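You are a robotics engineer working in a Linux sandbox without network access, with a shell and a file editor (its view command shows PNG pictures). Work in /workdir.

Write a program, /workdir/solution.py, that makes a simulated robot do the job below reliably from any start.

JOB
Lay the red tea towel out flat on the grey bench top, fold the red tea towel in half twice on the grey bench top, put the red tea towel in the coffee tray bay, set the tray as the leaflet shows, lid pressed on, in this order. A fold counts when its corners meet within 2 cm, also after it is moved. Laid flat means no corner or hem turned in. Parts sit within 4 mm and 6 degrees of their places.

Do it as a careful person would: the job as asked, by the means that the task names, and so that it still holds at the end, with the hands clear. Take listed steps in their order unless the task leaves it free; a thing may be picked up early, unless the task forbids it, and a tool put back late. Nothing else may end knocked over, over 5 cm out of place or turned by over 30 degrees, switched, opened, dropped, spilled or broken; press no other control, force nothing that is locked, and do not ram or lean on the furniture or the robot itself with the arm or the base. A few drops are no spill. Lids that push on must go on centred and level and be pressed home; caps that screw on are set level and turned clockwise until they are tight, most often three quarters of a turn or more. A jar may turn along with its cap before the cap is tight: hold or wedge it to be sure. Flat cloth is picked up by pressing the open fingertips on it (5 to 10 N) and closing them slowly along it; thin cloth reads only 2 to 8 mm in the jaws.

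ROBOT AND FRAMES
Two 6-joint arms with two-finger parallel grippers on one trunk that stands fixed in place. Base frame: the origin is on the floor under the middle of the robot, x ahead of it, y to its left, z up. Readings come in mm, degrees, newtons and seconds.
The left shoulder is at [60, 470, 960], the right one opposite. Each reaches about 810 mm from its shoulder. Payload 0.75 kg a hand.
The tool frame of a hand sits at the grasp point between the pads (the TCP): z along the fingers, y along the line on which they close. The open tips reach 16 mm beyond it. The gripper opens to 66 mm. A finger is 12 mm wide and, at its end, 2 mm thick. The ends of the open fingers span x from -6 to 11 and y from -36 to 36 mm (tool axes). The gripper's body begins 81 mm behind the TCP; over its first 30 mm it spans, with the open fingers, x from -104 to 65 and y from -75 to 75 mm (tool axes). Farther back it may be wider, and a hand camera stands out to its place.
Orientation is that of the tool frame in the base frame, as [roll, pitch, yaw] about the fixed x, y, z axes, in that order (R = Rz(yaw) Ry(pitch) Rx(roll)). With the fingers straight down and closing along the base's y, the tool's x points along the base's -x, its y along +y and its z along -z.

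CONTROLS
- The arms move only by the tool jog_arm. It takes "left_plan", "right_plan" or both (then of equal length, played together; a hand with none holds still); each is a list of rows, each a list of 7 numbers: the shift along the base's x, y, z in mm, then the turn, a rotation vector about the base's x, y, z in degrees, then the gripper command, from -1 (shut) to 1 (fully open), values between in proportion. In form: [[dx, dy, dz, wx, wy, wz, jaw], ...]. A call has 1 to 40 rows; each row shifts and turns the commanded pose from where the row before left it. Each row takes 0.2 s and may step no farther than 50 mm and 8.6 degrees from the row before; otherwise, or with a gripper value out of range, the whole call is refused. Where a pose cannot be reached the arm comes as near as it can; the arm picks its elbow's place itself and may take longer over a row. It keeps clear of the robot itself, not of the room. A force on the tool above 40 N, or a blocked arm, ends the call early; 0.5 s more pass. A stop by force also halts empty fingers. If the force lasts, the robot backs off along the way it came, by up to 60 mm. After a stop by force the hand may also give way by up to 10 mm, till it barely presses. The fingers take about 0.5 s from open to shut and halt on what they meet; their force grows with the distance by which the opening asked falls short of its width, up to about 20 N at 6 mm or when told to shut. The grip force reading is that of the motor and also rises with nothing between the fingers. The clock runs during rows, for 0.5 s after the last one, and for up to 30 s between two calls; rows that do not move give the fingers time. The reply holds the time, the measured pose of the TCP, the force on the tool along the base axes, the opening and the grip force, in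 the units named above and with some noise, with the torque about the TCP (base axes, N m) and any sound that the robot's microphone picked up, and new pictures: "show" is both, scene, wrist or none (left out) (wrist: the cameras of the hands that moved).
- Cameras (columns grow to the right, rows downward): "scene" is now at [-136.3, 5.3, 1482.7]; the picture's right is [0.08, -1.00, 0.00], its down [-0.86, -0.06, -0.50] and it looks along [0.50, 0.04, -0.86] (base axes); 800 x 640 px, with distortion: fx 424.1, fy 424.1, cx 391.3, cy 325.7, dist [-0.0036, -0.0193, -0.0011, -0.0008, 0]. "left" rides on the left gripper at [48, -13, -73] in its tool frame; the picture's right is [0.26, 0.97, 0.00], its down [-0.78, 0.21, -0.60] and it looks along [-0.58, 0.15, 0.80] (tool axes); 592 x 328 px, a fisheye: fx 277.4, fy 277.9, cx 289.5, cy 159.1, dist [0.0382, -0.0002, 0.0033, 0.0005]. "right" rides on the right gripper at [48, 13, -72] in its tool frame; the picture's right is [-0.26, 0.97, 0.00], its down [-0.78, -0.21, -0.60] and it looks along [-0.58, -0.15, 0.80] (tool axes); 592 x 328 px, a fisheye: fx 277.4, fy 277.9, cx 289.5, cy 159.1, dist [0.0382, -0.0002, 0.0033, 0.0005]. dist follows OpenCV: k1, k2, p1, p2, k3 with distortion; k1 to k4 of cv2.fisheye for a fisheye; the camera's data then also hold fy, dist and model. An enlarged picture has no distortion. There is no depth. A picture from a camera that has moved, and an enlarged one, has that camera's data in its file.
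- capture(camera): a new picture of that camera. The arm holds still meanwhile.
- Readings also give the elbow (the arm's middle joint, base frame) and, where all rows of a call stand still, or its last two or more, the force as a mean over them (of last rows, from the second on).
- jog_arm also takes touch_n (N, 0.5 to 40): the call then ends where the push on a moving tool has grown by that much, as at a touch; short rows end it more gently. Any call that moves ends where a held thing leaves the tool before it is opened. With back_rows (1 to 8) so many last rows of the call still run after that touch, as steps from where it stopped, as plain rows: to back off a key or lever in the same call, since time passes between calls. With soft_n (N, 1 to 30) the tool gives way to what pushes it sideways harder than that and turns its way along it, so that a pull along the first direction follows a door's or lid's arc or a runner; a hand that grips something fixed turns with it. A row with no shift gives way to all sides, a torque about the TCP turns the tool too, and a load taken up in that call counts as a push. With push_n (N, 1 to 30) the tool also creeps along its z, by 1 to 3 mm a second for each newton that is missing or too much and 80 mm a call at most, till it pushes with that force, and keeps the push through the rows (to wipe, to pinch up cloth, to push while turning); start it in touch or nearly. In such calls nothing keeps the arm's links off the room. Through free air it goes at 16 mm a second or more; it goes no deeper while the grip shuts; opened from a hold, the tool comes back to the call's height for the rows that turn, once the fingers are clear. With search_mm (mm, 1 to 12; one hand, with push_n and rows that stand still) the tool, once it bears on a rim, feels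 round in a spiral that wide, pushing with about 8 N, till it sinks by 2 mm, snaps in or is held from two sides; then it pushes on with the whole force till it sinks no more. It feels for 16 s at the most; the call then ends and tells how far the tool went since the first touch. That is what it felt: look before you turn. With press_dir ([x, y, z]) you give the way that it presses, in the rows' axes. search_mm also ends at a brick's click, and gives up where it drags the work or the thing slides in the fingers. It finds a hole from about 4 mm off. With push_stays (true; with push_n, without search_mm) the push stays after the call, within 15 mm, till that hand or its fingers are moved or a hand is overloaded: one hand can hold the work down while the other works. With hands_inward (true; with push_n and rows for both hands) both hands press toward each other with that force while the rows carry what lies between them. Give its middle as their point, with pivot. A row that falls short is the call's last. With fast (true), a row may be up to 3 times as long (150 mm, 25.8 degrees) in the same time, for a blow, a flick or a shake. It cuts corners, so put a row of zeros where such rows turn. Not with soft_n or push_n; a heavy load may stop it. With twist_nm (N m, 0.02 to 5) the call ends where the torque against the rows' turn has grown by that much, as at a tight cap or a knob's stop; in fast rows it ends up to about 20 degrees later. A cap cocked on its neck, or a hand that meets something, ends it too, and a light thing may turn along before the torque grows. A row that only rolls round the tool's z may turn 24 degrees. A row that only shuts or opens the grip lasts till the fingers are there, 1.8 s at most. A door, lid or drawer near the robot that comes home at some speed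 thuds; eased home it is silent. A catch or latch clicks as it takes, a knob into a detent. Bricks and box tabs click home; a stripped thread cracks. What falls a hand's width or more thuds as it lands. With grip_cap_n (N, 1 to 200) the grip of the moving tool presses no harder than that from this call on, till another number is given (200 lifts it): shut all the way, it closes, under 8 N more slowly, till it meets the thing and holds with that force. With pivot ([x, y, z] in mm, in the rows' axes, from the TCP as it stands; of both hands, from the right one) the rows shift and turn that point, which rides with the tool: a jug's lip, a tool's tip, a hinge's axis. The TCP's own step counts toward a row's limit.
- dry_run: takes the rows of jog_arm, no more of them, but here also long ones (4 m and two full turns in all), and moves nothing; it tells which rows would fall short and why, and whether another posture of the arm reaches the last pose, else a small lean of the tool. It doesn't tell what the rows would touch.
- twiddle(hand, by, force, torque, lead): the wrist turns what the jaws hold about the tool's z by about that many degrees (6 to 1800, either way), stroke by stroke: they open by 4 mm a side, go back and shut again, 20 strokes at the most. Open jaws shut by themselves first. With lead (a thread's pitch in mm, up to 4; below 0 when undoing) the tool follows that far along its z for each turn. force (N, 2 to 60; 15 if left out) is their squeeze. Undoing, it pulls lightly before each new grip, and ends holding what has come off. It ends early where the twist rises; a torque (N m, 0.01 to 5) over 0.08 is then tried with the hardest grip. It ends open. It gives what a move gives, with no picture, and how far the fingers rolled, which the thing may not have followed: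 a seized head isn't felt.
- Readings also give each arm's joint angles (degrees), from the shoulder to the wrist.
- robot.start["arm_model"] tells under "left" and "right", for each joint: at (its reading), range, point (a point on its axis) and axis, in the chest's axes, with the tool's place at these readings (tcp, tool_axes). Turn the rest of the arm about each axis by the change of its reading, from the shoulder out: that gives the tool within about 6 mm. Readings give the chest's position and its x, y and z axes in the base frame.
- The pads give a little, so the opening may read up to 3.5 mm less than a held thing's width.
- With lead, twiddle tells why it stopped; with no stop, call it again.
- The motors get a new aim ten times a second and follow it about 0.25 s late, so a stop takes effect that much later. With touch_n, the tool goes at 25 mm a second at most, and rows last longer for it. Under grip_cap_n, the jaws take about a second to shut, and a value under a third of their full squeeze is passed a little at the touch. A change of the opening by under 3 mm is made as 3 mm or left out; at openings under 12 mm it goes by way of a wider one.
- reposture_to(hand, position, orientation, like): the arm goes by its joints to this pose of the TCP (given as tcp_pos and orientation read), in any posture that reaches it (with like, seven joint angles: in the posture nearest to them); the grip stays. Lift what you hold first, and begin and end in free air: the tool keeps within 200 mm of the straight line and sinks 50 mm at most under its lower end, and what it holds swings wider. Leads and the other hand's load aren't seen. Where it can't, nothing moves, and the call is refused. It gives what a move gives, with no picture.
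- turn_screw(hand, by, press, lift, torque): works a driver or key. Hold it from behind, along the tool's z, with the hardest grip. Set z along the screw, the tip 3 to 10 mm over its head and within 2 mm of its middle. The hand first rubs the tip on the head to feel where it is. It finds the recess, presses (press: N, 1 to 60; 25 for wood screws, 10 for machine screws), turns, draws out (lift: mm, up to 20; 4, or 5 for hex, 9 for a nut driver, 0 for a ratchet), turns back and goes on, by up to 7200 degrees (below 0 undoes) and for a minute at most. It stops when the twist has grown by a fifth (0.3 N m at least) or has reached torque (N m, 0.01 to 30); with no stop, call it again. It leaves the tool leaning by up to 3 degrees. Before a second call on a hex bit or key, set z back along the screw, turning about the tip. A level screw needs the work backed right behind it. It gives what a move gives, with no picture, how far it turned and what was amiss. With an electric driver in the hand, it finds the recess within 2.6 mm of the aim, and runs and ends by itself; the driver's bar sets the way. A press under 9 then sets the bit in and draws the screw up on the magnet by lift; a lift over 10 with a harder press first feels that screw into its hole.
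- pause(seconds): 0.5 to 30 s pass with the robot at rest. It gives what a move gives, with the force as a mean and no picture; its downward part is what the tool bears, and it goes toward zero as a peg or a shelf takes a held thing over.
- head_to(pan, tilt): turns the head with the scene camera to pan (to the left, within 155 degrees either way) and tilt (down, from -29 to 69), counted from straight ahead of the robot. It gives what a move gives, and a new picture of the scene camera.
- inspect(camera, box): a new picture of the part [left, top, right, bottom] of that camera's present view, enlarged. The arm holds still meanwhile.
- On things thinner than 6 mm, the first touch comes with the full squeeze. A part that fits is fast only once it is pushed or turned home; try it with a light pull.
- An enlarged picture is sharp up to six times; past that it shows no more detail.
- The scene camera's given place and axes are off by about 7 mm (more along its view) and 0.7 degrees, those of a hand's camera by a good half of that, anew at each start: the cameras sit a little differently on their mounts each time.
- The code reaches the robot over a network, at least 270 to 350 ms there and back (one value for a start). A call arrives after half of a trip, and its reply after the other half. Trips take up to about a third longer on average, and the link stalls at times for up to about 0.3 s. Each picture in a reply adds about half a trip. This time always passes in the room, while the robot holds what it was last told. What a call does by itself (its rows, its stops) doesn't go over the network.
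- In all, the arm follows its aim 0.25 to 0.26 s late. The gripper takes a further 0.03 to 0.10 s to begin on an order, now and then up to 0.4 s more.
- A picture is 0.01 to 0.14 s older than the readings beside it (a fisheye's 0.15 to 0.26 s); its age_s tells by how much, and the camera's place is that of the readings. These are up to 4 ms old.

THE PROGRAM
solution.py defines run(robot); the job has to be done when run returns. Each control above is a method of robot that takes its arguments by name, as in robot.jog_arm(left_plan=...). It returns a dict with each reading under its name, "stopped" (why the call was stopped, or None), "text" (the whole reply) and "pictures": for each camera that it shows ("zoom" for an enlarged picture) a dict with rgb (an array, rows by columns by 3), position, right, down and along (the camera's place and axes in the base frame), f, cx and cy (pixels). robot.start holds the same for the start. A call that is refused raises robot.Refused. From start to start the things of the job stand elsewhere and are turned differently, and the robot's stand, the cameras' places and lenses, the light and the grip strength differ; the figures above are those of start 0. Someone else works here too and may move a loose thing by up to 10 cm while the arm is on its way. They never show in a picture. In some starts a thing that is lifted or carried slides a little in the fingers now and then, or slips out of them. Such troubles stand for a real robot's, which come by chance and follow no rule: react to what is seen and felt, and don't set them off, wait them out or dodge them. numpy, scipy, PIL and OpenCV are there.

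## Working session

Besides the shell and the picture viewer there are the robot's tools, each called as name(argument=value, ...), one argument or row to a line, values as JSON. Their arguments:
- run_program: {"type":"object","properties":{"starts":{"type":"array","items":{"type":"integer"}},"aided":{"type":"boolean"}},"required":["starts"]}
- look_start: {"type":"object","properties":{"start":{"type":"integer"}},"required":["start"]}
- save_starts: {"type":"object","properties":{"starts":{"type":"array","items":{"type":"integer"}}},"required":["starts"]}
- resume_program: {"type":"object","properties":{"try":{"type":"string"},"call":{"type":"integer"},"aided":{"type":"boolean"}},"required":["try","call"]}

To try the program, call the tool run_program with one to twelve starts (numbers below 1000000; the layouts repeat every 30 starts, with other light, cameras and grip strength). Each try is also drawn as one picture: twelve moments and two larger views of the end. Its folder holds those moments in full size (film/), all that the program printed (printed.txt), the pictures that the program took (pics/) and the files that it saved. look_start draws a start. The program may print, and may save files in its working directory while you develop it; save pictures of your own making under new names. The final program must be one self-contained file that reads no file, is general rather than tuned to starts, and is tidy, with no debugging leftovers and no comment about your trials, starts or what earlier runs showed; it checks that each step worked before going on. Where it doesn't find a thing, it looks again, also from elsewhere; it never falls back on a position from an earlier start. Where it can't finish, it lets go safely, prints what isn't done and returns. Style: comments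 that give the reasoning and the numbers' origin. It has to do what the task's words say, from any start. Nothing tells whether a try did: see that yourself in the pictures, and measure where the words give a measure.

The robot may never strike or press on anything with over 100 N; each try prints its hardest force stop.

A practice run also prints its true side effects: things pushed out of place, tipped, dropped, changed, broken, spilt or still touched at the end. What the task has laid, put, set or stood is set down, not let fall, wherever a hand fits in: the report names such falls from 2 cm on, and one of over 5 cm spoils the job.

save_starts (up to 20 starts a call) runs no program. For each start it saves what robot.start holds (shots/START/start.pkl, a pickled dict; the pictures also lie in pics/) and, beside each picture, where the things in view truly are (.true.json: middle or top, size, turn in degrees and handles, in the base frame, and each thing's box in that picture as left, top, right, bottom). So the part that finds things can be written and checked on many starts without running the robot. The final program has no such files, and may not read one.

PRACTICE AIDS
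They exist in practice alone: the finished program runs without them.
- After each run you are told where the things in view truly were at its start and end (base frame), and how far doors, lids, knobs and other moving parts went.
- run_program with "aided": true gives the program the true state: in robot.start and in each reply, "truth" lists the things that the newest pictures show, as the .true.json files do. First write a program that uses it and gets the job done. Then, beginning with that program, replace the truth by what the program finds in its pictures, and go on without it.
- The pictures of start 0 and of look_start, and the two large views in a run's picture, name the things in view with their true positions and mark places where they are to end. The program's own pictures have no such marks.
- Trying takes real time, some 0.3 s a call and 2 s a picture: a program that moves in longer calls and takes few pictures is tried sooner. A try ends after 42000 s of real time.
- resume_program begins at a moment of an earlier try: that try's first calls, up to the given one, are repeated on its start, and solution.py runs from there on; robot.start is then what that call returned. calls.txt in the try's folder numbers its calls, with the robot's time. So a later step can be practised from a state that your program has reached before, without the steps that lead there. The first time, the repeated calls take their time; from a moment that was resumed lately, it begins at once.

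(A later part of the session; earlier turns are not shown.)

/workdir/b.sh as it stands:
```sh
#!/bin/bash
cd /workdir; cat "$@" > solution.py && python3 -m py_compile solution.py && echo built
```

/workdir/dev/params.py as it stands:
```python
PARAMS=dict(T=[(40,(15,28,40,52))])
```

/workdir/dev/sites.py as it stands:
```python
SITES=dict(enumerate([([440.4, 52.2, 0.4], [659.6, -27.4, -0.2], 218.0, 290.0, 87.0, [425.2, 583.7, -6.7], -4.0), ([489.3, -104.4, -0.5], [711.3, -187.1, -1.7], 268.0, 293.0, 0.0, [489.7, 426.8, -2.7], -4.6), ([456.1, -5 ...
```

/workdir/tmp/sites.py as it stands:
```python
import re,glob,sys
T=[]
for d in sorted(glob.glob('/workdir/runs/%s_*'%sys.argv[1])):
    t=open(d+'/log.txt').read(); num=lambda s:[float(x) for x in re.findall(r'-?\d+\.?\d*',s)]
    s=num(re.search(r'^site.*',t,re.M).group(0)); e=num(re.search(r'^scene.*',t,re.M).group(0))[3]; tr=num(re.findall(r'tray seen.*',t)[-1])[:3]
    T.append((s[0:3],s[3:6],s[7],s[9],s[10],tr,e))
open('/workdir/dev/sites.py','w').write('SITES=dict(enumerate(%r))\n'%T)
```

View /workdir/tmp/m.png

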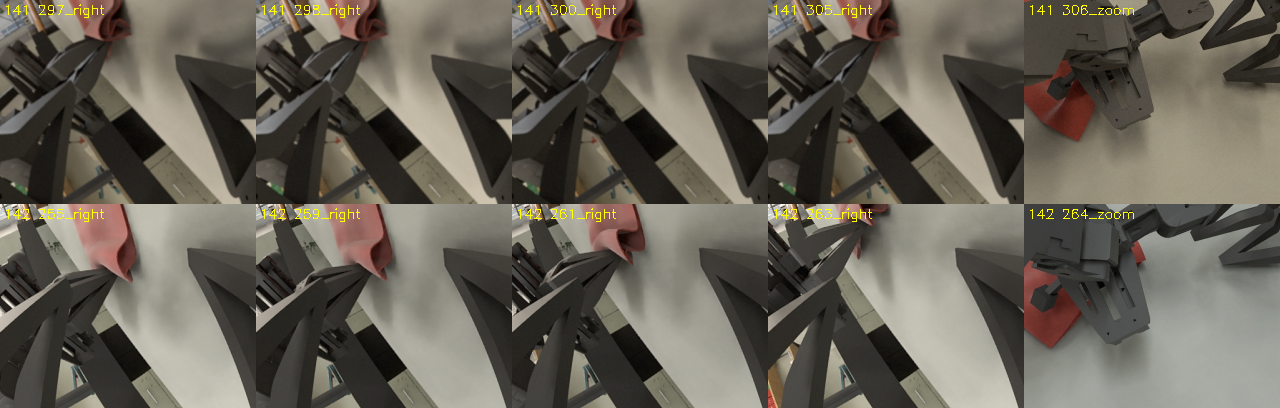

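```bash
cd /workdir && wc -l dev/*.py && cat bp.sh
```

```text
   215 dev/cloth.py
   228 dev/cloth_136.py
   369 dev/core.py
   311 dev/crock.py
    77 dev/dbg.py
     6 dev/e.py
     7 dev/e1.py
     8 dev/e10.py
    18 dev/e11.py
     5 dev/e12.py
    25 dev/e13.py
    33 dev/e14.py
    12 dev/e15.py
    27 dev/e16.py
     4 dev/e2.py
    12 dev/e3.py
     9 dev/e4.py
     4 dev/e5.py
    11 dev/e6.py
     9 dev/e7.py
    22 dev/e8.py
     9 dev/e9.py
    13 dev/e_play.py
    10 dev/e_x.py
   150 dev/fit.py
   204 dev/fold.py
   204 dev/fold_136.py
   155 dev/lay.py
   163 dev/lib0.py
    13 dev/m1.py
     1 dev/params.py
    86 dev/pinch.py
   200 dev/see.py
     1 dev/sites.py
   214 dev/spread.py
   115 dev/things.py
   169 dev/towel.py
   150 dev/towel_old.py
    46 dev/vis.py
     5 dev/wrap.py
  3320 total
cd /workdir; echo "PARAMS=dict($2)" > dev/params.py; ./b.sh dev/core.py dev/fit.py dev/things.py dev/see.py dev/cloth.py dev/spread.py dev/fold.py dev/crock.py dev/dbg.py dev/sites.py dev/params.py dev/$1.py dev/wrap.py
```

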